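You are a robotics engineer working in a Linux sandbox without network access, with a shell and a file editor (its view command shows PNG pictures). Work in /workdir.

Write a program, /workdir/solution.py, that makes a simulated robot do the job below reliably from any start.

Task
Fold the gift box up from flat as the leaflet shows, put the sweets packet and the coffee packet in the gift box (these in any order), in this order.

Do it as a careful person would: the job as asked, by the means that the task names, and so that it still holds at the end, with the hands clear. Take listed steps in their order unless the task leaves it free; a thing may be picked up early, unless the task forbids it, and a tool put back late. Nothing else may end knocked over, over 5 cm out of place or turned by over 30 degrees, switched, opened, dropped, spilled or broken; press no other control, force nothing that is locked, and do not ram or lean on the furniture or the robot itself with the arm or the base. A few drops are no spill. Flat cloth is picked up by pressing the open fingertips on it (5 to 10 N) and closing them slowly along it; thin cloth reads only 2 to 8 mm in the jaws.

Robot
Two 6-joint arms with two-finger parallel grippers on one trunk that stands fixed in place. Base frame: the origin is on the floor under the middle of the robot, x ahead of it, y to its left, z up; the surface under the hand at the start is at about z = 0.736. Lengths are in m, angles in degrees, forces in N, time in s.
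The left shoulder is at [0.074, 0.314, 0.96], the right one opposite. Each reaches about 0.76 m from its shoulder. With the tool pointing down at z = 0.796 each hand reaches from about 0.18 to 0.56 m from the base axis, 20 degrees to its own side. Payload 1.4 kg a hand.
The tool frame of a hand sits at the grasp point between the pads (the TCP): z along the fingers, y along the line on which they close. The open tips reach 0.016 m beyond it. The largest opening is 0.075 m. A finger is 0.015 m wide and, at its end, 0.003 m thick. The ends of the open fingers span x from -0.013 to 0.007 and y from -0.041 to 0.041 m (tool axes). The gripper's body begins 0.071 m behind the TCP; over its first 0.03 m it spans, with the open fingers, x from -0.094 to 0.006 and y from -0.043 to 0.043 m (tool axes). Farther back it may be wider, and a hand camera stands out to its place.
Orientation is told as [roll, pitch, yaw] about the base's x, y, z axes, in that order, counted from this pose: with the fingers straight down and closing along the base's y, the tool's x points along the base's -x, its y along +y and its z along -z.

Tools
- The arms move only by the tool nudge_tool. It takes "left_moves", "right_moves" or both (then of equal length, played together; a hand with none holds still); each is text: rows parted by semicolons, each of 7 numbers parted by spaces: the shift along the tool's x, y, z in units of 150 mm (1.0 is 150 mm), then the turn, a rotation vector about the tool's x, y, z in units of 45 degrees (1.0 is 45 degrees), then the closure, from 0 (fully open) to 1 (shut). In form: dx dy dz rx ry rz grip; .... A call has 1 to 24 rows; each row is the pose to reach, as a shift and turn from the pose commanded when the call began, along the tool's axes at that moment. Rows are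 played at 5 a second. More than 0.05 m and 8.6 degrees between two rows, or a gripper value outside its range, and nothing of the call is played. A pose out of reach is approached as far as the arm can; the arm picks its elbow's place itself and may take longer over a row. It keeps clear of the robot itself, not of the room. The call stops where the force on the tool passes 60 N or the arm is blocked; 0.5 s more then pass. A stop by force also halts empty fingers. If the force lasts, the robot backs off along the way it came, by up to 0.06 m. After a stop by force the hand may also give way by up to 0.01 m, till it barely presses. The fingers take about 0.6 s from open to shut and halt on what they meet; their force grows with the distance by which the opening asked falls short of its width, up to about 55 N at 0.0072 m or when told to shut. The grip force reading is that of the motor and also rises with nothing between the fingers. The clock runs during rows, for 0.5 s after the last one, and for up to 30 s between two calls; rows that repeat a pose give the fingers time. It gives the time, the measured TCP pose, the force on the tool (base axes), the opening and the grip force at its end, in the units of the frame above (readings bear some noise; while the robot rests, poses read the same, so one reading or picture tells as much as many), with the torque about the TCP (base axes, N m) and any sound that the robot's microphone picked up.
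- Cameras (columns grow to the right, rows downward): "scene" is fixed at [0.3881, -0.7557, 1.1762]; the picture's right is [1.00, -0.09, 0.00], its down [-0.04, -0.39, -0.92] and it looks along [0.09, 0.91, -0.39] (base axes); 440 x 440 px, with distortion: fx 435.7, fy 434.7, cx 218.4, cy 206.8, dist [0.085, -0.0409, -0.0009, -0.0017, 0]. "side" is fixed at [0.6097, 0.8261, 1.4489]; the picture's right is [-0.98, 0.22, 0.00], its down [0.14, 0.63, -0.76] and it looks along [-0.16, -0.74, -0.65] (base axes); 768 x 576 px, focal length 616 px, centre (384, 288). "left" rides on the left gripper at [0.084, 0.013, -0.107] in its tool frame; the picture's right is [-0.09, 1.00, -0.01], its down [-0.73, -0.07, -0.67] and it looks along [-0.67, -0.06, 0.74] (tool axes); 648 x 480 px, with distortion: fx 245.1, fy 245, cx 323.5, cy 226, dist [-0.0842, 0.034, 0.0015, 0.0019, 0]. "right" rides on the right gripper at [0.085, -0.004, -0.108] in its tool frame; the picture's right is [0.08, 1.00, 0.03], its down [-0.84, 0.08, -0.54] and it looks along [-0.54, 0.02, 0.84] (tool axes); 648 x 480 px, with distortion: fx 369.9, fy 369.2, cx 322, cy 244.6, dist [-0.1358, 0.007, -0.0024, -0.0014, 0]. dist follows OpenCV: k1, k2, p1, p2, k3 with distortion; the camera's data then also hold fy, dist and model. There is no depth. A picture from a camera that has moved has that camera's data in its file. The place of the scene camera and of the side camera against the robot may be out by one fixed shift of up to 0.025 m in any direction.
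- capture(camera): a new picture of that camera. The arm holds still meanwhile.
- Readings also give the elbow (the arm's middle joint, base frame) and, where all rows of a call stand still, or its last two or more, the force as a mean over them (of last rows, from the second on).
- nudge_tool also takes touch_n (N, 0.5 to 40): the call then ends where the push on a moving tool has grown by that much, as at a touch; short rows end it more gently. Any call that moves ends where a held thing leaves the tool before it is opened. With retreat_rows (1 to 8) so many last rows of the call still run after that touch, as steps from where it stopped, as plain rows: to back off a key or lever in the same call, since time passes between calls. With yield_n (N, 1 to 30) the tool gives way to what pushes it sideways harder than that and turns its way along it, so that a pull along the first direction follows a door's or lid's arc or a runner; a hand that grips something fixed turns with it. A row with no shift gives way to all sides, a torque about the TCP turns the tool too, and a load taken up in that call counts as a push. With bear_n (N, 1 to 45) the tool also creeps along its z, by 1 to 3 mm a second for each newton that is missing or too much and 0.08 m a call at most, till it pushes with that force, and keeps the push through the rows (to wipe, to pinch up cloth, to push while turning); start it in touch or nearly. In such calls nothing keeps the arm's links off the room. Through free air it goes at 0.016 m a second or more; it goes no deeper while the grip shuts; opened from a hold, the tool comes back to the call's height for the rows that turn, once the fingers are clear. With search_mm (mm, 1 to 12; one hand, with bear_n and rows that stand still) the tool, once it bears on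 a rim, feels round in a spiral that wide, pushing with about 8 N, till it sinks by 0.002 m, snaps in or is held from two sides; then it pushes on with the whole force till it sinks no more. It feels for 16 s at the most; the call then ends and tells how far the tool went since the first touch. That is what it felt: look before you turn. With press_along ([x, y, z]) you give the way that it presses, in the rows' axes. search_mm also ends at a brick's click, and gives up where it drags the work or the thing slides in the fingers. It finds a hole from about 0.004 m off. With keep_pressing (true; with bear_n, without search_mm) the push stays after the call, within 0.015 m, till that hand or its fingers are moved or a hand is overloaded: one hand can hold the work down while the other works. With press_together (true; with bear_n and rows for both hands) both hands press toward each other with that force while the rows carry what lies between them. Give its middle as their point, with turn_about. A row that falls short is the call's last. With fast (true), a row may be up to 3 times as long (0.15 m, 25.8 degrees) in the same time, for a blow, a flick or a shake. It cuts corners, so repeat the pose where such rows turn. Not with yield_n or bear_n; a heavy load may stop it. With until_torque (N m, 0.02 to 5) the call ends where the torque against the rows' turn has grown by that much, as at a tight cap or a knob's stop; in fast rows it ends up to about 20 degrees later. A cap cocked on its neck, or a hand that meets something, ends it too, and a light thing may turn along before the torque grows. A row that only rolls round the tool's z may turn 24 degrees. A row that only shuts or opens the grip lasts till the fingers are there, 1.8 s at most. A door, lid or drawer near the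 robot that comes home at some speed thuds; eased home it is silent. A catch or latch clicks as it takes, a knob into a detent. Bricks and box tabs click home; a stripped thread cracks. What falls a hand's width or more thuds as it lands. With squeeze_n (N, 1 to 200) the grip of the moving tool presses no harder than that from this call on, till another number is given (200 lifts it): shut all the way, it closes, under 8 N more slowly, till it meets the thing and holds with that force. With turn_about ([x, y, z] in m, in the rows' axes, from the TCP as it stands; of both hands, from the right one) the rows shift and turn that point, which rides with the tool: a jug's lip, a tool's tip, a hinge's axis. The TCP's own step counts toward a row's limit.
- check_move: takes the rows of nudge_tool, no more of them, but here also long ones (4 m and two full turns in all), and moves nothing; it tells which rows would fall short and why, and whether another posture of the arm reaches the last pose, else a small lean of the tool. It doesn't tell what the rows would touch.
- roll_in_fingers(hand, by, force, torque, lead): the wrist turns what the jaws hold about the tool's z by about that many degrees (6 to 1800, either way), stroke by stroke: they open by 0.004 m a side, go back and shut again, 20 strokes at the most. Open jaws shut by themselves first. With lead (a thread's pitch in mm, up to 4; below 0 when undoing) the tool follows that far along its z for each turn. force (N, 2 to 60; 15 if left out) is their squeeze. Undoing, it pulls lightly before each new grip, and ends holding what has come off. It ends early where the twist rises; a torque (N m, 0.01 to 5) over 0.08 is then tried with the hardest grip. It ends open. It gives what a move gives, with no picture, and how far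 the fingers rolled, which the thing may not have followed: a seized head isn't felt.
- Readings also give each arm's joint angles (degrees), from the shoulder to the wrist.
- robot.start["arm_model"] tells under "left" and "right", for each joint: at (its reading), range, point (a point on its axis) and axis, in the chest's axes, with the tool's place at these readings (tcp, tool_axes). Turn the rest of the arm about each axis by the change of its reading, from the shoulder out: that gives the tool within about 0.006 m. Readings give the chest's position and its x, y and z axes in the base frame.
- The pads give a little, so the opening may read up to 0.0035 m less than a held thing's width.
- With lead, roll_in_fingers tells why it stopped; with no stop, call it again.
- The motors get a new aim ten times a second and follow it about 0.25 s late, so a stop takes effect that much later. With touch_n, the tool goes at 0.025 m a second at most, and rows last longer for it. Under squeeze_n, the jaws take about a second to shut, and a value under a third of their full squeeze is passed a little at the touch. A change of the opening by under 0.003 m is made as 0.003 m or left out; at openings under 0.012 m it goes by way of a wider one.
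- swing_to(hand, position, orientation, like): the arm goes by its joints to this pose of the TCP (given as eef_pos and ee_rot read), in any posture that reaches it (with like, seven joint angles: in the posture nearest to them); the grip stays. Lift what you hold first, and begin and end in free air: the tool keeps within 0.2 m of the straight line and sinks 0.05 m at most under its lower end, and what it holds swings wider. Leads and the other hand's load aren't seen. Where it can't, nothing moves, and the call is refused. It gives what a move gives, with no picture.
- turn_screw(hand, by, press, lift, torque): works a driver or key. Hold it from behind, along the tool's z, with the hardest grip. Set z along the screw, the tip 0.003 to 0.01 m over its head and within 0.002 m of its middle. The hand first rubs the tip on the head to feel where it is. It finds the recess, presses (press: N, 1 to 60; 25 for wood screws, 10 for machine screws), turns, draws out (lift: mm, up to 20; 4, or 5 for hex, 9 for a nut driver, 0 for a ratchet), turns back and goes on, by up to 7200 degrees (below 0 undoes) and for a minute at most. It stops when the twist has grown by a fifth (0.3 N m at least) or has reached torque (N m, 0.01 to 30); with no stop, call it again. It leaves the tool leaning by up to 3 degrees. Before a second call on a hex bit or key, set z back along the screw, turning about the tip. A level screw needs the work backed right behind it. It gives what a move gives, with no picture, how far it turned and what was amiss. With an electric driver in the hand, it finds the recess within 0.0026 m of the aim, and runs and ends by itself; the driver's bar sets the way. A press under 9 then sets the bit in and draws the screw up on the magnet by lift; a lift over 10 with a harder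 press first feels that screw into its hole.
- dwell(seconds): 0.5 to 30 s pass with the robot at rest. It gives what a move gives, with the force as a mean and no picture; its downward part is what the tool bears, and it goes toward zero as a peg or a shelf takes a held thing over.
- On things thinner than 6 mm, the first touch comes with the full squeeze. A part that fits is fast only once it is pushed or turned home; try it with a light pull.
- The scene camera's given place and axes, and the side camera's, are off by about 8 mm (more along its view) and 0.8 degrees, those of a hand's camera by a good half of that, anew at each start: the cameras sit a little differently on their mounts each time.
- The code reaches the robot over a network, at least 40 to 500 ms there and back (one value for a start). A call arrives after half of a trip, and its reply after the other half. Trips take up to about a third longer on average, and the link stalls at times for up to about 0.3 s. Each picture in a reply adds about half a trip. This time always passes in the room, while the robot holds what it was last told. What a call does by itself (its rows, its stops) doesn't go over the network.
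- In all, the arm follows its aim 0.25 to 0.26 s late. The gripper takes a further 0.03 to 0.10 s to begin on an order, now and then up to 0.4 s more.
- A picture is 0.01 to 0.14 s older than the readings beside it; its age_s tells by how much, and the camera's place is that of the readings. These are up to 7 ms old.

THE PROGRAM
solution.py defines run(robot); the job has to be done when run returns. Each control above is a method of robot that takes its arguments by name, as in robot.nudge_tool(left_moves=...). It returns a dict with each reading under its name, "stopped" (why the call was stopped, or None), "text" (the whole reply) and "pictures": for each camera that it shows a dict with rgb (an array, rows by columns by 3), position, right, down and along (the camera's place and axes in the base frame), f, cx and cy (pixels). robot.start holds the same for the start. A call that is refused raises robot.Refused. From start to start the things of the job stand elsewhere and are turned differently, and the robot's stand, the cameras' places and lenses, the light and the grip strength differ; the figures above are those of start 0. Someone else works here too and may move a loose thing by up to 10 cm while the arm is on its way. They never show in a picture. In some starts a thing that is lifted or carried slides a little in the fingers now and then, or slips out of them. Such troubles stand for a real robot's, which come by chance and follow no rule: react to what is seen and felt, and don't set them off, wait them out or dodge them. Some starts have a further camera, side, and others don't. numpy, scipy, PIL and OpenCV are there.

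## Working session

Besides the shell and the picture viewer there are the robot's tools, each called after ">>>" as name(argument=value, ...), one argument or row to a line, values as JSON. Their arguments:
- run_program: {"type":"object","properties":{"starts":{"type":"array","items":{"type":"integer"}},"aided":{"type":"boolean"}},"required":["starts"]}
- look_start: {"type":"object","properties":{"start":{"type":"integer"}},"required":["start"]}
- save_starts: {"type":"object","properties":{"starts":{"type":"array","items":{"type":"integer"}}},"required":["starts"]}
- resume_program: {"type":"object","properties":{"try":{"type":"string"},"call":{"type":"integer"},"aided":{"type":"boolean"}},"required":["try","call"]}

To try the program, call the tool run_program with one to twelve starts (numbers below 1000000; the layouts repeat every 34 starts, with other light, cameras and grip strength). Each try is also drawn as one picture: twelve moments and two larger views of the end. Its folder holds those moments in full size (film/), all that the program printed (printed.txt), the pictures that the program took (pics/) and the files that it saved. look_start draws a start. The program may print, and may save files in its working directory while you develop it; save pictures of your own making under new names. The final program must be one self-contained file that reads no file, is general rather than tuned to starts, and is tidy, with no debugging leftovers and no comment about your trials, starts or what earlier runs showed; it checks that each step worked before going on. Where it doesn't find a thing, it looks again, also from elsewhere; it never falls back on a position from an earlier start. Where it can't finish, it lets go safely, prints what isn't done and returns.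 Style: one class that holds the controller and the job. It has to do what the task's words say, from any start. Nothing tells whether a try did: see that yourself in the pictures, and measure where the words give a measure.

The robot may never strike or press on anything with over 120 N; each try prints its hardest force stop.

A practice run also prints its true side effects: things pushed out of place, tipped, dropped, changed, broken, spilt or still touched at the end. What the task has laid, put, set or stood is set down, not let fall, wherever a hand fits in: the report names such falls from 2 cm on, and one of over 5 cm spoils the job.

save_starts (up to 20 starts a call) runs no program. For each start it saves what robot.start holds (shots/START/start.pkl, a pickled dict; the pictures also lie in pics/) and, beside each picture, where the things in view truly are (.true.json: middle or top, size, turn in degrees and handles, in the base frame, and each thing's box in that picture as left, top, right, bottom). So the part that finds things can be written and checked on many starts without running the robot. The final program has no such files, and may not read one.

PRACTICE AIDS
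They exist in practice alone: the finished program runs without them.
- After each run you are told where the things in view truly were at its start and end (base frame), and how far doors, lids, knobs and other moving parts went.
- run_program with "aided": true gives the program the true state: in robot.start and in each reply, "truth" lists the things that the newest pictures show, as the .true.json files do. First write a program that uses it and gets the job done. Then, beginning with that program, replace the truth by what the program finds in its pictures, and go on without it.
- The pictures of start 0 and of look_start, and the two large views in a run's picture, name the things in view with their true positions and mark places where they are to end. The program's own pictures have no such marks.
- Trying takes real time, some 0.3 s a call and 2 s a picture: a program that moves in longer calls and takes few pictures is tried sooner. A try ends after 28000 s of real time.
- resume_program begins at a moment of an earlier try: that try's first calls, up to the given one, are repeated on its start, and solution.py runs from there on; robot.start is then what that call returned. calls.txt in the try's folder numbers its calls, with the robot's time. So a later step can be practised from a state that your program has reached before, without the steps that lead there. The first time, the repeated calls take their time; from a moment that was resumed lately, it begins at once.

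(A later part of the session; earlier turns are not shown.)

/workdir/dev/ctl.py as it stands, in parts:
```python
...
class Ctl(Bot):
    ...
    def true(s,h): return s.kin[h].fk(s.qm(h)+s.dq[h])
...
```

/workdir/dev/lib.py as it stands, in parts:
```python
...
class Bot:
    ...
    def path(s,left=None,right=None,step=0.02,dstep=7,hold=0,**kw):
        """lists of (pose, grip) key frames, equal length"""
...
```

```bash
cd /workdir && cat dev/ctl.py && cat dev/vis.py && cat dev/coll.py && cat dev/dry.py && cat dev/res.py dev/l.sh dev/show.py
```

```text
from vis import *
OP=np.radians([0.42,1.0,0.95,1.3,1.22,1.0]); OM=np.radians([-0.42,-1.65,-1.05,-1.5,-1.25,-1.1])
AM=pickle.load(open('/workdir/shots/0/start.pkl','rb'))['arm_model']
class Ctl(Bot):
    """targets are true poses; corr[h] (joint offsets) turns read joints into true ones"""
    def __init__(s,robot):
        super().__init__(robot)
        s.kin={h:Kin(AM[h]) for h in HANDS}; s.dq={h:np.zeros(6) for h in HANDS}; s.X={}; s.bias={h:np.zeros(6) for h in HANDS}
        s.qc={h:s.qm(h) for h in HANDS}; s.qt={h:s.qm(h) for h in HANDS}; s.calls=0
        if robot.start['time']>0.05 and os.path.exists('/workdir/tmp/state.pkl'):
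            S=pickle.load(open('/workdir/tmp/state.pkl','rb')); st=min(S,key=lambda e:abs(e['time']-s.r['time'])); s.log('resumed',st['time'],s.r['time']); s.__dict__.update(st['d'])
        s.states=[]
    def keep(s):
        import copy
        s.states.append(dict(time=s.r['time'],d=copy.deepcopy({k:getattr(s,k) for k in('cmd','grip','dq','X','bias','qc','qt','th')}))); pickle.dump(s.states,open('state.pkl','wb'))
    def qm(s,h): return s.kin[h].ik(s.meas(h),s.q(h))[0]
    def true(s,h): return s.kin[h].fk(s.qm(h)+s.dq[h])
    def goal(s,h): return s.kin[h].fk(s.qt[h]+s.dq[h])
    def go(s,left=None,right=None,step=0.025,dstep=6,hold=0,learn=False,**kw):
        K={h:(k if isinstance(k,list) else [k]) for h,k in zip(HANDS,(left,right)) if k is not None}
        n=max(len(k) for k in K.values()); rows={h:[] for h in K}; cur={h:(s.goal(h),s.grip[h]) for h in K}
        ref={h:s.qm(h) for h in K}; off={h:np.clip(s.qc[h]-ref[h]-s.bias[h],OM,OP) for h in K}; q={h:s.qt[h] for h in K}; q0=dict(ref)
        for i in range(n):
            nx={}
            for h,k in K.items():
                e=k[min(i,len(k)-1)]; nx[h]=e if isinstance(e,tuple) else (e,cur[h][1])
            m=max(max(np.linalg.norm((nx[h][0]-cur[h][0])[:3,3])/step,np.degrees(np.linalg.norm(rv(cur[h][0][:3,:3].T@nx[h][0][:3,:3])))/dstep) for h in K)
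            m=max(1,int(np.ceil(m-1e-6)))
            for j in range(1,m+1):
                for h in K:
                    kin=s.kin[h]; qq,e=kin.ik(lerp(cur[h][0],nx[h][0],j/m),q[h]+s.dq[h],margin=0.05); q[h]=qq-s.dq[h]
                    if e>0.002 and j==m: s.log('   ik short',h,round(e,4),np.degrees(qq).round(0))
                    if e>0.02: raise RuntimeError(f'unreachable {h} {np.degrees(qq).round()}')
                    d=q[h]-ref[h]; mv=np.abs(d)>np.radians(0.08); off[h]=np.where(mv,np.where(d>0,OP,OM),off[h]); ref[h]=np.where(mv,q[h],ref[h])
                    qc=np.clip(q[h]+off[h]+s.bias[h],kin.rng[:,0]+0.01,kin.rng[:,1]-0.01)
                    rows[h].append((kin.fk(qc),cur[h][1]+(nx[h][1]-cur[h][1])*j/m))
            cur=nx
        r=s.path(**rows,step=0.048,dstep=8.3,hold=hold,**kw)
        for h in K:
            qm=s.qm(h)
            if r['stopped'] or s.short:
                s.qt[h]=qm; s.qc[h]=qm+s.bias[h]+off[h]*0.7; s.cmd[h]=s.kin[h].fk(s.qc[h])
            else:
                s.qt[h]=q[h]; s.qc[h]=s.kin[h].ik(s.cmd[h],q[h])[0]
                if learn: s.bias[h]+=np.where(np.abs(qm-q0[h])>np.radians(0.3),0.7*np.clip(q[h]-qm,-0.03,0.03),0)
        s.keep()
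        return r
    def path(s,*a,**k):
        s.short=False; return super().path(*a,**k)
    def upd(s,r):
        if 'out of reach' in r['text']: s.short=True
        super().upd(r)
    def swing(s,h,M):
        q,e=s.kin[h].ik(M,s.q(h)); q=q-s.dq[h]; super().swing(h,s.kin[h].fk(q)); s.qt[h]=q; s.qc[h]=q.copy(); s.bias[h]*=0; s.keep()
    def calib(s,h,B=None,tips=False):
        """joint offsets from one picture of the flat blank at true pose B"""
        p=s.snap('cal',[h]); s.rec.pop(); B=s.box() if B is None else B
        if h not in s.X or tips:
            X=inv(s.meas(h))@camT(p); u=find_tips(p,inv(X))
            if u is not None: d=tips3d(p,inv(X),u).mean(0)-APEX*[1,0,1]; X[:3,3]-=d; s.log('tips',h,(d*1e3).round(1))
            else: s.log('no tips',h)
            s.X[h]=X
        o=fit_flat(p,inv(s.true(h)@s.X[h])@B)
        if o is None: s.log('nofit'); return
        Mt=B@inv(o[0])@inv(s.X[h]); qm=s.qm(h); old=s.true(h); s.dq[h]=s.kin[h].ik(Mt,qm)[0]-qm
        s.log('cal',h,f'res {o[1]:.2f} n {o[2]}','dq',np.degrees(s.dq[h]).round(1),'chg',((Mt-old)[:3,3]*1e3).round(1)); s.keep()
    def box(s):
        th=s.th; t=th['gift box']; y=t['yaw']%180
        for a,c in(('left inner wall','right inner wall'),('left outer wall','right outer wall')):
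            if a in th and c in th and t['tilt']==0:
                d=A(th[a]['pivot'])-th[c]['pivot']; y2=np.degrees(np.arctan2(d[1],d[0]))%180
                if abs(y2-y)<0.8: y=y2; break
        return T([t['centre'][0],t['centre'][1],(t['foot_top_z'][0]+t['centre'][2]-0.0015)/2],rot([0,0,1],y-90))
    def st(s,tag,hs=(),off=TIP):
        b=s.th['gift box']; B=s.box(); o=f"[{tag}] t={s.r['time']} {b['centre']} {b['yaw']:.0f} tilt{b['tilt']} {s.angles()}"
        for h in hs:
            M=s.true(h); f=lambda M:(tf(inv(B),tf(M,off))*1e3).round(1)
            o+=f" |{h[0]} tip{f(M)} lag{(f(s.goal(h))-f(M)).round(0)} F{np.round(s.r[h+'_force']).astype(int)} w{s.r[h+'_width']*1e3:.0f}"
        s.log(o)
PARK={'left':T([0.22,0.42,0.95],ori(0)),'right':T([0.22,-0.42,0.95],ori(0))}
from lib import *
from scipy.ndimage import map_coordinates
Q=A([(125,0),(125,105.5),(123,106),(120.5,144),(107,168),(73,168),(64,168),(61.5,230.5),(0,230.5)])/1e3  # (x across, y along)
OUT=np.vstack([Q[1:-1],(Q*[-1,1])[::-1][1:-1],(Q*[-1,-1])[1:-1],(Q*[1,-1])[::-1][1:-1]])
def samples(poly,ds=0.004):
    P=[];N=[]
    for a,b in zip(poly,np.roll(poly,-1,0)):
        L=np.linalg.norm(b-a); n=int(L/ds)
        for i in range(n):
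            p=a+(b-a)*(i+.5)/n
            if abs(p[1])>0.23 and 0.021<abs(p[0])<0.05: continue
            P.append(p); N.append([(b-a)[1]/L,-(b-a)[0]/L])
    return A(P),A(N)
SP,SN=samples(OUT)
def camT(p): 
    u,_,vt=np.linalg.svd(A([p['right'],p['down'],p['along']]).T); return T(p['position'],u@vt)
def proj(p,X):
    """X in camera axes"""
    z=np.maximum(X[...,2],1e-4); x=X[...,0]/z; y=X[...,1]/z; k=p.get('dist',np.zeros(5)); r2=x*x+y*y
    ok=(X[...,2]>0.01)&(1+3*k[0]*r2+5*k[1]*r2**2>0.15)&(r2<3.5)
    g=1+k[0]*r2+k[1]*r2**2+k[4]*r2**3
    xd=x*g+2*k[2]*x*y+k[3]*(r2+2*x*x); yd=y*g+k[2]*(r2+2*y*y)+2*k[3]*x*y
    return np.stack([p['cx']+p['f']*xd,p['cy']+p.get('fy',p['f'])*yd],-1),ok
def tf(M,X): return X@M[:3,:3].T+M[:3,3]
def redness(p):
    im=cv2.GaussianBlur(p['rgb'].astype('f4'),(0,0),0.7)
    return (im[...,0]-im[...,1])/(im[...,0]+im[...,1]+20), im.max(2)
def fit_flat(p,C,verbose=False):
    """C: camera<-box"""
    red,val=redness(p); H,W=red.shape; im=p['rgb'].astype('f4'); 
    for rng in (45,30,20,12,8,5,4,4):
        eye=inv(C)[:3,3]; front=((eye[:2]-SP)*SN).sum(1)>0
        X=np.c_[SP,np.where(front,0,0.003)]; u,ok=proj(p,tf(C,X)); 
        t,_=proj(p,tf(C,X+1e-3*np.c_[-SN[:,1],SN[:,0],0*SN[:,0]])); o,_=proj(p,tf(C,X+1e-3*np.c_[SN,0*SN[:,0]]))
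        t=t-u; n=np.c_[t[:,1],-t[:,0]]; n/=np.linalg.norm(n,axis=1)[:,None]+1e-9; n*=np.sign(((o-u)*n).sum(1))[:,None]
        ok&=(u[:,0]>4)&(u[:,0]<W-5)&(u[:,1]>4)&(u[:,1]<H-5)
        s=np.arange(-rng-4,rng+4.01,0.5); G=u[:,None]+s[None,:,None]*n[:,None]
        r=map_coordinates(red,[G[...,1],G[...,0]],order=1,cval=np.nan); v=map_coordinates(val,[G[...,1],G[...,0]],order=1)
        g=map_coordinates(im[...,1],[G[...,1],G[...,0]],order=1)
        sc=np.where((r[:,:-16]>0.3)&(r[:,16:]<0.2)&(g[:,16:]>g[:,:-16]+15),(r[:,6:-10]-r[:,10:-6])*(1-0.3*np.abs(s[8:-8])/rng),0); sc=np.nan_to_num(sc)
        j=sc.argmax(1); i=np.arange(len(j)); ok&=sc[i,j]>0.04
        w=j[:,None]+np.arange(17); gg=g[i[:,None],w]; fr=(gg[:,-1:]-gg)/(gg[:,-1:]-gg[:,:1]+1e-6)
        d=s[j]+0.5*(np.clip(fr,0,1).sum(1)-0.5)
        if ok.sum()<15: return None
        X=X[ok];n=n[ok];tg=u[ok]+d[ok,None]*n
        for it in range(3):
            f=lambda x:((proj(p,tf(C@T(x[:3],expm(x[3:])),X))[0]-tg)*n).sum(1)
            e=f(np.zeros(6)); J=A([(f(np.eye(6)[k]*1e-5)-e)/1e-5 for k in range(6)]).T
            w=1/(1+(e/(rng/6))**2); Hs=J.T@(J*w[:,None]); x=-np.linalg.solve(Hs+np.diag([1/.02**2]*3+[1/.05**2]*3)*rng/6,J.T@(w*e)); C=C@T(x[:3],expm(x[3:]))
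    return C,np.median(np.abs(e)),int((np.abs(e)<1.5).sum()),Hs,tg
APEX=A([0.0055,0.0395,0.0145])
def find_tips(p,C,width=0.075):
    """C: camera<-tool. pixel apexes of both fingers"""
    out=[]; val=cv2.GaussianBlur(p['rgb'].astype('f4'),(0,0),0.6).max(2)
    for sg in(-1,1):
        a=A([APEX[0],sg*(APEX[1]-0.0375+width/2),APEX[2]])
        (u,b),_=proj(p,tf(C,A([a,a+[-0.008,sg*0.003,-0.03]])))
        n=int(p['f']*0.14); x0,y0=int(u[0]-n),int(u[1]-n); 
        if x0<0 or y0<0: return None
        w=val[y0:y0+3*n,x0:x0+2*n]
        dark=np.percentile(w[2*n:],15); bright=np.percentile(w[:n//2],30)
        if bright<dark+35: return None
        m=(w<(dark+bright)/2).astype('u1'); m=cv2.morphologyEx(m,cv2.MORPH_OPEN,np.ones((3,3)))
        k,lab,st,_=cv2.connectedComponentsWithStats(m); 
        if k<2: return None
        j=1+st[1:,4].argmax(); ys,xs=np.nonzero(lab==j); t=ys.min()
        if t<3: return None
        s=ys<=t+2; out.append([x0+xs[s].mean(),y0+t-0.5])
    return A(out)
def rays(p,u):
    Kc=A([[p['f'],0,p['cx']],[0,p.get('fy',p['f']),p['cy']],[0,0,1]])
    x=cv2.undistortPointsIter(A(u,float).reshape(-1,1,2),Kc,A(p.get('dist',np.zeros(5)),float),None,None,(3,30,1e-8))[:,0]
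    return np.c_[x,np.ones(len(x))]
def tips3d(p,C,u,sep=0.079):
    d=rays(p,u); y=C[:3,1]; l=np.linalg.lstsq(np.c_[-d[0],d[1]],y*sep,rcond=None)[0]
    return tf(inv(C),d*l[:,None])
from ctl import *
import re
KIN={h:Kin(AM[h]) for h in HANDS}
def caps(h,M,g,q,p):
    """capsules (a,b,r) of one arm"""
    _,J,P=KIN[h].fk(q,True); X=J[3:].T; t=lambda *v:tf(M,A(v,float)); w=0.0375*(1-g); C=[]
    for s in(-1,1):
        C+=[(t(-0.003,s*w,0.01),t(-0.003,s*(w+p[0]),-0.07),p[1]),(t(-0.003,s*w,0.0),t(p[2],s*(w+p[3]),p[4]),p[5])]
        C+=[(t(p[6],s*p[7],p[8]),t(p[9],s*p[7],p[8]),p[10])]
    C+=[(t(-0.046,0,p[11]),t(-0.046,0,p[12]),p[13]),(t(-0.02,0,-0.12),t(p[14],0,p[15]),p[16]),(t(p[17],0,p[18]),t(p[17],0,p[18]+1e-4),p[19])]
    n=np.cross(X[3],X[4]); w5=P[4]
    C+=[(w5+X[4]*p[20],w5+X[4]*p[21],p[22]),(P[3]+X[3]*p[23],P[3]-X[3]*p[23],p[24]),(P[3],w5,p[25]),(P[2]+n*0,P[3],p[26])]
    return A([c[0] for c in C]),A([c[1] for c in C]),A([c[2] for c in C])
def segd(a,b,c,d):
    a=a[:,None];u=(b[:,None]-a);c=c[None];v=d[None]-c;w=a-c
    uu=(u*u).sum(-1);vv=(v*v).sum(-1);uv=(u*v).sum(-1);uw=(u*w).sum(-1);vw=(v*w).sum(-1)
    s=np.clip((uv*vw-vv*uw)/(uu*vv-uv**2+1e-14),0,1); t=np.clip((uv*s+vw)/vv,0,1); s=np.clip((uv*t-uw)/uu,0,1)
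    return np.linalg.norm(w+u*s[...,None]-v*t[...,None],axis=-1)
P0=A([0.008,0.008,-0.08,0.006,-0.07,0.008,-0.085,0.03,-0.087,0.0,0.012,-0.10,-0.17,0.03,0.07,-0.11,0.006,0.088,-0.112,0.018,-0.03,0.03,0.034,0.02,0.034,0.03,0.03])
try: PF=np.load('/workdir/dev/coll.npy')
except Exception: PF=P0
def gap(S,p=None,full=False):
    p=PF if p is None else p
    a,b,r=caps('left',*S['left'],p); c,d,s=caps('right',*S['right'],p); D=segd(a,b,c,d)-r[:,None]-s[None]
    return (D.min(),np.unravel_index(D.argmin(),D.shape)) if full else D.min()
if __name__=='__main__':
    from scipy.optimize import least_squares
    D=pickle.load(open('/workdir/runs/019_start29/coll.pkl','rb')); E=[]
    for e in D:
        m=re.findall(r'\(row (\d+): ([^;]*); short by ([\d.]+)',e['text'])
        if any('other arm' not in x[1] for x in m): continue
        if m:
            k=min(int(x[0]) for x in m)
            if k<2: continue
            t=(k-1-0.75)/22
        else: continue
        S={}
        for h in HANDS: M=lerp(*e['P'][h],t); S[h]=(M,e['g'][h],KIN[h].ik(M,None)[0])
        E.append((S,bool(m)))
    print(len(E),sum(e[1] for e in E))
    fk0={h:KIN[h].fk for h in HANDS}; cache={}
    for h in HANDS: KIN[h].fk=(lambda q,full,h=h:cache.get((h,q.tobytes())) or cache.setdefault((h,q.tobytes()),fk0[h](q,True)))
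    def res(p): return np.r_[[gap(S,p) if c else min(0,gap(S,p)) for S,c in E],(p-P0)*0.25]
    print('init',np.percentile(res(P0)[:len(E)],[2,10,50,90,98]).round(3))
    p=least_squares(res,P0,bounds=(P0-0.03+0.027*np.isin(range(27),[1,5,10,16]),P0+0.03),loss='soft_l1',f_scale=0.004,max_nfev=25,diff_step=1e-3,x_scale=0.01).x
    print(np.percentile(res(p)[:len(E)],[1,5,25,50,75,95,99]).round(4)); print(p.round(3)); np.save('/workdir/dev/coll.npy',p)
"""kinematic dry run of solution.py: dry.py START  or dry.py - (from tmp/state.pkl)"""
import sys,runpy,os; sys.path.insert(0,'/workdir/dev')
from lab import *
import lab
class Mock:
    class Refused(Exception): pass
    def __init__(s,a):
        s.kin={h:Kin(AM[h]) for h in HANDS}; S=pickle.load(open(f'/workdir/shots/{4 if a=="-" else a}/start.pkl','rb')); s.pics=S['pictures']
        s.truth=json.load(open(f'/workdir/shots/{4 if a=="-" else a}/pics/000_side.true.json'))['things']
        s.M={h:T(S[h+'_eef_pos'],rpy2R(S[h+'_ee_rot'])) for h in HANDS}; s.q={h:np.radians(A(S[h+'_joint angles'])[[0,1,3,4,5,6]]) for h in HANDS}; s.g={h:0 for h in HANDS}; s.t=0.
        if a=='-':
            e=pickle.load(open('/workdir/tmp/state.pkl','rb'))[-1]; s.t=e['time']; d=e['d']; s.M=dict(d['cmd']); s.q=dict(d['qc']); s.g=dict(d['grip']); s.truth=list(d['th'].values())
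        s.start=s.reply(); s.start['pictures']=s.pics; s.start['arm_model']=AM; s.n=0
    def reply(s):
        r=dict(time=round(s.t,1),text='time',stopped=None,truth=s.truth); r['chest position']=[0,0,0.96]
        for h in HANDS: r.update({h+'_eef_pos':s.M[h][:3,3].copy(),h+'_ee_rot':R2rpy(s.M[h][:3,:3]),h+'_force':[0,0,0],h+'_grasp_force':0,h+'_width':max(0.003,0.075*(1-s.g[h])),h+'_joint angles':np.degrees(np.insert(s.q[h],2,0))})
        return r
    def capture(s,camera): return dict(text='time',pictures={camera:s.pics[camera]})
    def swing_to(s,hand,position,orientation,**k): s.M[hand]=T(position,rpy2R(orientation)); s.q[hand]=s.kin[hand].ik(s.M[hand],s.q[hand])[0]; s.t+=2; return s.reply()
    def nudge_tool(s,**k):
        R={h:[[float(x) for x in r.split()] for r in k[h+'_moves'].split(';')] for h in HANDS if h+'_moves' in k}; M0=dict(s.M); G=1; s.n+=1; W=1
        for i in range(len(next(iter(R.values())))):
            for h in R:
                r=A(R[h][i]); s.M[h]=M0[h]@T(r[:3]*0.15,expm(np.radians(r[3:6]*45))); s.g[h]=r[6]; s.q[h]=s.kin[h].ik(s.M[h],s.q[h])[0]; W=min(W,s.kin[h].fk(s.q[h],True)[2][4][0])
            G=min(G,gap({h:(s.M[h],s.g[h],s.q[h]) for h in HANDS})); s.t+=0.2
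        if G<0.015 or W<0.16: open('log.txt','a').write(f'   DRY call {s.n} gap {G*1e3:.0f} wrist x {W:.3f}\n')
        s.t+=0.5; return s.reply()
os.makedirs('/workdir/tmp/dry',exist_ok=True); os.chdir('/workdir/tmp/dry'); open('log.txt','w')
try: runpy.run_path('/workdir/solution.py')['run'](Mock(sys.argv[1]))
except Exception:
    import traceback; print(''.join(traceback.format_exc().splitlines(True)[-9:])[:1500])
print(''.join(l[:12]+'\n' if l.startswith('[') else l for l in open('log.txt') if not l.startswith('[') or 0))
import sys,pickle,glob,shutil
sys.path.insert(0,'/workdir/dev'); import lab
run=sorted(glob.glob('/workdir/runs/*'))[-1] if sys.argv[1]=='-' else glob.glob(f'/workdir/runs/{sys.argv[1]}*')[0]
S=pickle.load(open(run+'/state.pkl','rb')); i=[k for k,e in enumerate(S) if e.get('mark')==int(sys.argv[2])][-1]
t=S[i]['time']; pickle.dump([e for e in S[:i] if e['time']<t-0.05]+[S[i]],open('/workdir/tmp/state.pkl','wb'))
c=[l.split() for l in open(run+'/calls.txt')]; c=[l for l in c if float(l[1])<=t+0.06 and l[3]!='capture'][-1]
print(run.replace('/workdir/',''),'call',c[0],c[1],t)
#!/bin/bash
cd /workdir; d=$(ls -d runs/* | tail -1); cat $d/log.txt | sed 's/-0\([],|]\)/0\1/g; s/ L\[0,0|0,0,0\]//; s/ R\[0,0|0,0,0\]//' | cut -c1-240
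[ -f $d/rec.pkl -a $# -gt 0 ] && python3 dev/show.py - "$@"; true
import sys,pickle,cv2,numpy as np,glob
run=sorted(glob.glob('/workdir/runs/*'))[-1] if sys.argv[1]=='-' else glob.glob(f'/workdir/runs/{sys.argv[1]}*')[0]
n=int(sys.argv[2]) if len(sys.argv)>2 else 4
half=float(sys.argv[3]) if len(sys.argv)>3 else 0.24
sel=sys.argv[4] if len(sys.argv)>4 else ':'
rec=pickle.load(open(run+'/rec.pkl','rb')); rec=eval(f'rec[{sel}]') if ':' in sel else [rec[int(i)] for i in sel.split(',')]
W=1800//n; H=W*3//4; ims=[]
for e in rec:
    p=e['pic']; im=p['rgb'][:,:,::-1].copy()
    if e['cam'] in('side','scene') and 'gift box' in e['th']:
        c=np.array(e['th']['gift box']['centre'])+[0,0,0.04]-p['position']; z=c@p['along']
        u=p['cx']+p['f']*(c@p['right'])/z; v=p['cy']+p['f']*(c@p['down'])/z; r=p['f']*half/z; k=W/2/r
        im=cv2.warpAffine(im,np.array([[k,0,W/2-k*u],[0,k,H/2-k*v]]),(W,H),flags=cv2.INTER_CUBIC)
    else: im=cv2.resize(im,(W,H),interpolation=cv2.INTER_AREA)
    im=(255*(im/255.)**0.7).astype(np.uint8)
    cv2.putText(im,e['tag'],(4,16),0,0.55,(0,255,255),2); ims.append(im)
while len(ims)%n: ims.append(ims[0]*0)
cv2.imwrite('/workdir/tmp/m.png',np.vstack([np.hstack(ims[i:i+n]) for i in range(0,len(ims),n)]))
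```

```bash
cd /workdir && cat tmp/col.py tmp/top.py; ls shots/0 shots/0/pics; python3 -c "
import json
d=json.load(open('shots/0/pics/000_side.true.json')) if __import__('os').path.exists('shots/0/pics/000_side.true.json') else None
print(type(d))
for t in (d if isinstance(d,list) else d.get('things',d)): print(t)
"; ls runs/040*/ runs/035*/
```

```text
import sys; sys.path.insert(0,'/workdir/tmp')
from top import *
S=700; im=np.full((S,S*2,3),255,'u1'); tiles=[]
f=lambda a,b:(int(350+a*1300),int(330-b*1100))
cv2.line(im,f(-1,0),f(1,0),(0,0,0)); cv2.line(im,f(0,-1),f(0,1),(0,0,0))
for t in np.arange(-.3,.8,.1): cv2.line(im,f(t,-.01),f(t,.01),(0,0,0)); cv2.line(im,f(-.01,t),f(.01,t),(0,0,0))
for n in range(34):
    P=pickle.load(open(f'/workdir/shots/{n}/start.pkl','rb'))['pictures']
    for c,p in P.items():
        J=json.load(open(f'/workdir/shots/{n}/pics/000_{c}.true.json'))['things']; J={t['name']:t for t in J}; rgb=cv2.GaussianBlur(p['rgb'].astype('f4'),(0,0),0.8); H,W=rgb.shape[:2]
        y,x=np.meshgrid(np.arange(-.45,.45,.01),np.arange(.3,.6,.01)); u,ok=proj(p,tf(inv(camT(p)),np.stack([x,y,0*x+.735],-1).reshape(-1,3))); ok&=(u>0).all(1)&(u<[W-1,H-1]).all(1)
        if ok.sum()<100: continue
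        v=rgb[u[ok,1].astype(int),u[ok,0].astype(int)]; a=v; v=v[v[:,0]<1.3*v[:,1]]; w=np.median(v[v[:,1]>0.6*np.percentile(v[:,1],80)],0); q=rgb/w
        for k in('sweets packet','coffee packet','gift box'):
            if k not in J: continue
            key=[x for x in J[k] if 'box' in x][0]; l,t,r,b=np.clip(np.array(J[k][key]).astype(int),0,[W,H,W,H])
            if r-l<8 or b-t<8: continue
            s=q[t:b,l:r].reshape(-1,3); s=s[np.random.randint(len(s),size=60)]
            for e in s: cv2.circle(im,f((e[0]-e[1])/(e[0]+e[1]+.12),(e[2]-e[1])/(e[2]+e[1]+.12)),2,[int(z) for z in np.clip(e[::-1]*170,0,255)],-1)
            if k!='gift box' and c in HANDS and r-l>30 and b-t>30: tiles.append(cv2.resize(np.clip(q[max(0,t-9):b+9,max(0,l-9):r+9,::-1]*170,0,255).astype('u1'),(100,100)))
print(len(tiles),J.get('sweets packet') or J.get('coffee packet')); tiles=(tiles+[tiles[0]*0]*42)[:42]
cv2.imwrite('/workdir/tmp/m.png',np.vstack([im]+[np.hstack(tiles[i:i+14]) for i in(0,14,28)]))
import sys; sys.path.insert(0,'/workdir/dev')
from lab import *
def truth(n):
    o={}
    for c in('scene','side'):
        for t in json.load(open(f'/workdir/shots/{n}/pics/000_{c}.true.json'))['things']: o[t['name']]=t
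    return o
if __name__=='__main__':
    TH={n:truth(n) for n in range(34)}; order=sorted(TH,key=lambda n:-TH[n]['gift box']['centre'][0]); ims=[]
    print([(n,TH[n]['gift box']['centre'][:2],round(TH[n]['gift box']['yaw']%180)) for n in order])
    for n in order[:12]:
        p=pickle.load(open(f'/workdir/shots/{n}/start.pkl','rb'))['pictures']['side']; z=TH[n]['gift box']['foot_top_z'][0]; s=0.0025
        y,x=np.meshgrid(np.arange(0.5,-0.5,-s),np.arange(0.85,0.1,-s)); u,_=proj(p,tf(inv(camT(p)),np.stack([x,y,0*x+z],-1)))
        im=cv2.remap(p['rgb'][:,:,::-1],u[...,0].astype('f4'),u[...,1].astype('f4'),1); im=(255*(im/255.)**0.7).astype('u1')
        for X in(.3,.4,.5): cv2.line(im,(0,int((0.85-X)/s)),(400,int((0.85-X)/s)),(255,255,0))
        cv2.line(im,(200,0),(200,300),(255,255,0)); cv2.putText(im,str(n),(4,20),0,0.7,(0,255,255),2); ims.append(im[:300,:400])
    cv2.imwrite('/workdir/tmp/m.png',np.vstack([np.hstack(ims[i:i+4]) for i in (0,4,8)]))
shots/0:
pics
start.pkl

shots/0/pics:
000_left.json
000_left.png
000_left.true.json
000_right.json
000_right.png
000_right.true.json
000_scene.json
000_scene.png
000_scene.true.json
000_side.json
000_side.png
000_side.true.json
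<class 'dict'>
{'name': 'gift box', 'centre': [0.516, 0.12, 0.737], 'size': [0.216, 0.133, 0.003], 'yaw': 108.0, 'tilt': 0, 'foot_top_z': [0.736, 0.739], 'box': [266, 282, 404, 397]}
{'name': 'sweets packet', 'centre': [0.522, 0.42, 0.752], 'size': [0.091, 0.048, 0.032], 'yaw': -14.0, 'tilt': 0, 'foot_top_z': [0.736, 0.768], 'box': [328, 472, 405, 522]}
{'name': 'gift box inside', 'top': [0.512, 0.119, 0.739], 'size': [0.172, 0.106], 'yaw': 108.0}
{'name': 'coffee packet', 'centre': [0.474, -0.263, 0.752], 'size': [0.086, 0.048, 0.032], 'yaw': -168.0, 'tilt': 0, 'foot_top_z': [0.736, 0.768], 'box': [297, 180, 346, 214]}
{'name': 'gift box left back ear', 'centre': [0.468, -0.038, 0.737], 'handles': [[0.48, -0.06, 0.737]], 'moves': 'turns', 'axis': [-0.95, -0.31, 0.0], 'pivot': [0.457, -0.01, 0.737], 'now': 0.0, 'shut_open': [90.0, 0.0], 'box': [325, 257, 365, 283]}
{'name': 'gift box back wall', 'centre': [0.425, 0.09, 0.737], 'moves': 'turns', 'axis': [-0.31, 0.95, 0.0], 'pivot': [0.453, 0.099, 0.737], 'now': 0.0, 'shut_open': [90.0, 0.0], 'box': [338, 273, 434, 360]}
{'name': 'gift box left outer wall', 'centre': [0.559, -0.011, 0.737], 'moves': 'turns', 'axis': [-0.95, -0.31, 0.0], 'pivot': [0.55, 0.017, 0.737], 'now': 0.0, 'shut_open': [90.0, 0.0], 'box': [252, 264, 337, 309]}
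{'name': 'gift box left wall top', 'centre': [0.569, -0.042, 0.737], 'moves': 'turns', 'axis': [-0.95, -0.31, 0.0], 'pivot': [0.568, -0.038, 0.737], 'now': 0.0, 'shut_open': [90.0, 0.0], 'box': [253, 263, 320, 288]}
{'name': 'gift box left inner wall', 'centre': [0.579, -0.072, 0.737], 'handles': [[0.585, -0.092, 0.737]], 'moves': 'turns', 'axis': [-0.95, -0.31, 0.0], 'pivot': [0.57, -0.045, 0.737], 'now': 0.0, 'shut_open': [90.0, 0.0], 'box': [243, 248, 319, 286]}
{'name': 'gift box right inner wall', 'centre': [0.453, 0.311, 0.737], 'handles': [[0.447, 0.331, 0.737]], 'moves': 'turns', 'axis': [0.95, 0.31, 0.0], 'pivot': [0.462, 0.284, 0.737], 'now': 0.0, 'shut_open': [90.0, 0.0], 'box': [349, 390, 447, 457]}
{'name': 'gift box right back ear', 'centre': [0.384, 0.218, 0.737], 'handles': [[0.381, 0.243, 0.737]], 'moves': 'turns', 'axis': [0.95, 0.31, 0.0], 'pivot': [0.392, 0.189, 0.737], 'now': 0.0, 'shut_open': [90.0, 0.0], 'box': [405, 346, 448, 386]}
{'name': 'gift box right wall top', 'centre': [0.463, 0.281, 0.737], 'moves': 'turns', 'axis': [0.95, 0.31, 0.0], 'pivot': [0.464, 0.278, 0.737], 'now': 0.0, 'shut_open': [90.0, 0.0], 'box': [348, 387, 426, 427]}
{'name': 'gift box left front ear', 'centre': [0.648, 0.021, 0.737], 'handles': [[0.651, -0.004, 0.737]], 'moves': 'turns', 'axis': [-0.95, -0.31, 0.0], 'pivot': [0.64, 0.05, 0.737], 'now': 0.0, 'shut_open': [90.0, 0.0], 'box': [229, 290, 266, 322]}
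{'name': 'gift box right outer wall', 'centre': [0.473, 0.25, 0.737], 'moves': 'turns', 'axis': [0.95, 0.31, 0.0], 'pivot': [0.482, 0.223, 0.737], 'now': 0.0, 'shut_open': [90.0, 0.0], 'box': [326, 361, 426, 426]}
{'name': 'gift box front wall', 'centre': [0.607, 0.15, 0.737], 'moves': 'turns', 'axis': [0.31, -0.95, 0.0], 'pivot': [0.579, 0.14, 0.737], 'now': 0.0, 'shut_open': [90.0, 0.0], 'box': [234, 310, 325, 412]}
runs/035_start4/:
calls.txt
film.png
log.txt
printed.txt
rec.pkl
solution.py
state.pkl

runs/040_start4/:
calls.txt
film
film.png
log.txt
printed.txt
solution.py
state.pkl
```

```bash
cd /workdir && sed -i "s/if k not in J: continue/if k not in J or 'box' not in J[k]: continue/; s/key=\[x for x in J\[k\] if 'box' in x\]\[0\];/key='box';/" tmp/col.py && python3 tmp/col.py; python3 -c "
import pickle
S=pickle.load(open('shots/0/start.pkl','rb'))
print(S.keys()); print(S['arm_model']['right']); print(S['text'][:1500])
import numpy as np; print(np.load('dev/coll.npy').round(4))"
```

```text
89 {'name': 'sweets packet', 'centre': [0.345, 0.382, 0.757], 'size': [0.102, 0.054, 0.03], 'yaw': -107.0, 'tilt': 0, 'foot_top_z': [0.742, 0.772], 'box': [231, 229, 281, 284]}
dict_keys(['stopped', 'text', 'time', 'left_eef_pos', 'left_ee_rot', 'left_force', 'left_wrist_torque', 'left_width', 'left_grasp_force', 'left_joint angles', 'left_elbow', 'right_eef_pos', 'right_ee_rot', 'right_force', 'right_wrist_torque', 'right_width', 'right_grasp_force', 'right_joint angles', 'right_elbow', 'chest position', 'chest axes', 'pictures', 'arm_model'])
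{'at': [34.0, 20.42, 0.0, 87.78, 71.17, 88.92, 33.13], 'range': [[-148.0, 173.0], [-88.0, 118.0], [0.0, 0.0], [2.0, 175.0], [-88.0, 88.0], [2.0, 178.0], [-118.0, 118.0]], 'point': [[0.06, -0.3, -0.0409], [0.0766, -0.2888, 0.0], [0.0766, -0.2888, 0.0], [0.1529, -0.2373, 0.2474], [0.3614, -0.0967, 0.2279], [0.3948, -0.0741, 0.1543], [0.3621, -0.0954, 0.1186]], 'axis': [[0.0, 0.0, 1.0], [-0.5592, 0.829, 0.0], [0.0, 0.0, 0.0], [-0.5592, 0.829, 0.0], [-0.5592, 0.829, 0.0], [-0.829, -0.5592, -0.011], [-0.0014, 0.0217, -0.9998]], 'slides': [False, False, False, False, False, False, False], 'tcp': [0.3179, -0.0933, -0.0123], 'tool_axes': [[-0.9999, -0.0153, 0.0011], [-0.0153, 0.9996, 0.0218], [-0.0014, 0.0217, -0.9998]]}
time: 0.0
left_eef_pos: [0.2274, 0.5061, 0.9806]
left_ee_rot: [0.7, 1.0, 0.8]
left_force: [-0.8, 0.8, 0.3]
left_wrist_torque: [0.0, 0.0, 0.03]
left_width: 0.075
left_grasp_force: 0.1
left_joint angles: [-43.7, 5.3, 0.0, 99.0, 75.9, 91.2, -42.8]
left_elbow: [0.0921, 0.331, 1.223]
right_eef_pos: [0.3179, -0.0932, 0.9475]
right_ee_rot: [1.2, 0.1, 0.9]
right_force: [-0.3, -0.9, -0.1]
right_wrist_torque: [0.02, 0.03, 0.0]
right_width: 0.075
right_grasp_force: 0.2
right_joint angles: [34.0, 20.4, 0.0, 87.8, 71.2, 88.9, 33.1]
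right_elbow: [0.153, -0.2369, 1.2069]
chest position: [-0.0001, -0.0001, 0.9601]
chest axes: [[1.0, 0.0, 0.0], [0.0, 1.0, 0.0], [0.0, 0.0, 1.0]]
[ 0.0122  0.005  -0.0816  0.0113 -0.052   0.005  -0.0863  0.0291 -0.1027
 -0.0036  0.009  -0.1109 -0.17    0.0156  0.0575 -0.1069  0.003   0.0893
 -0.1351  0.0049 -0.0361  0.0351  0.0337  0.004   0.0429  0.0344  0.0362]
```

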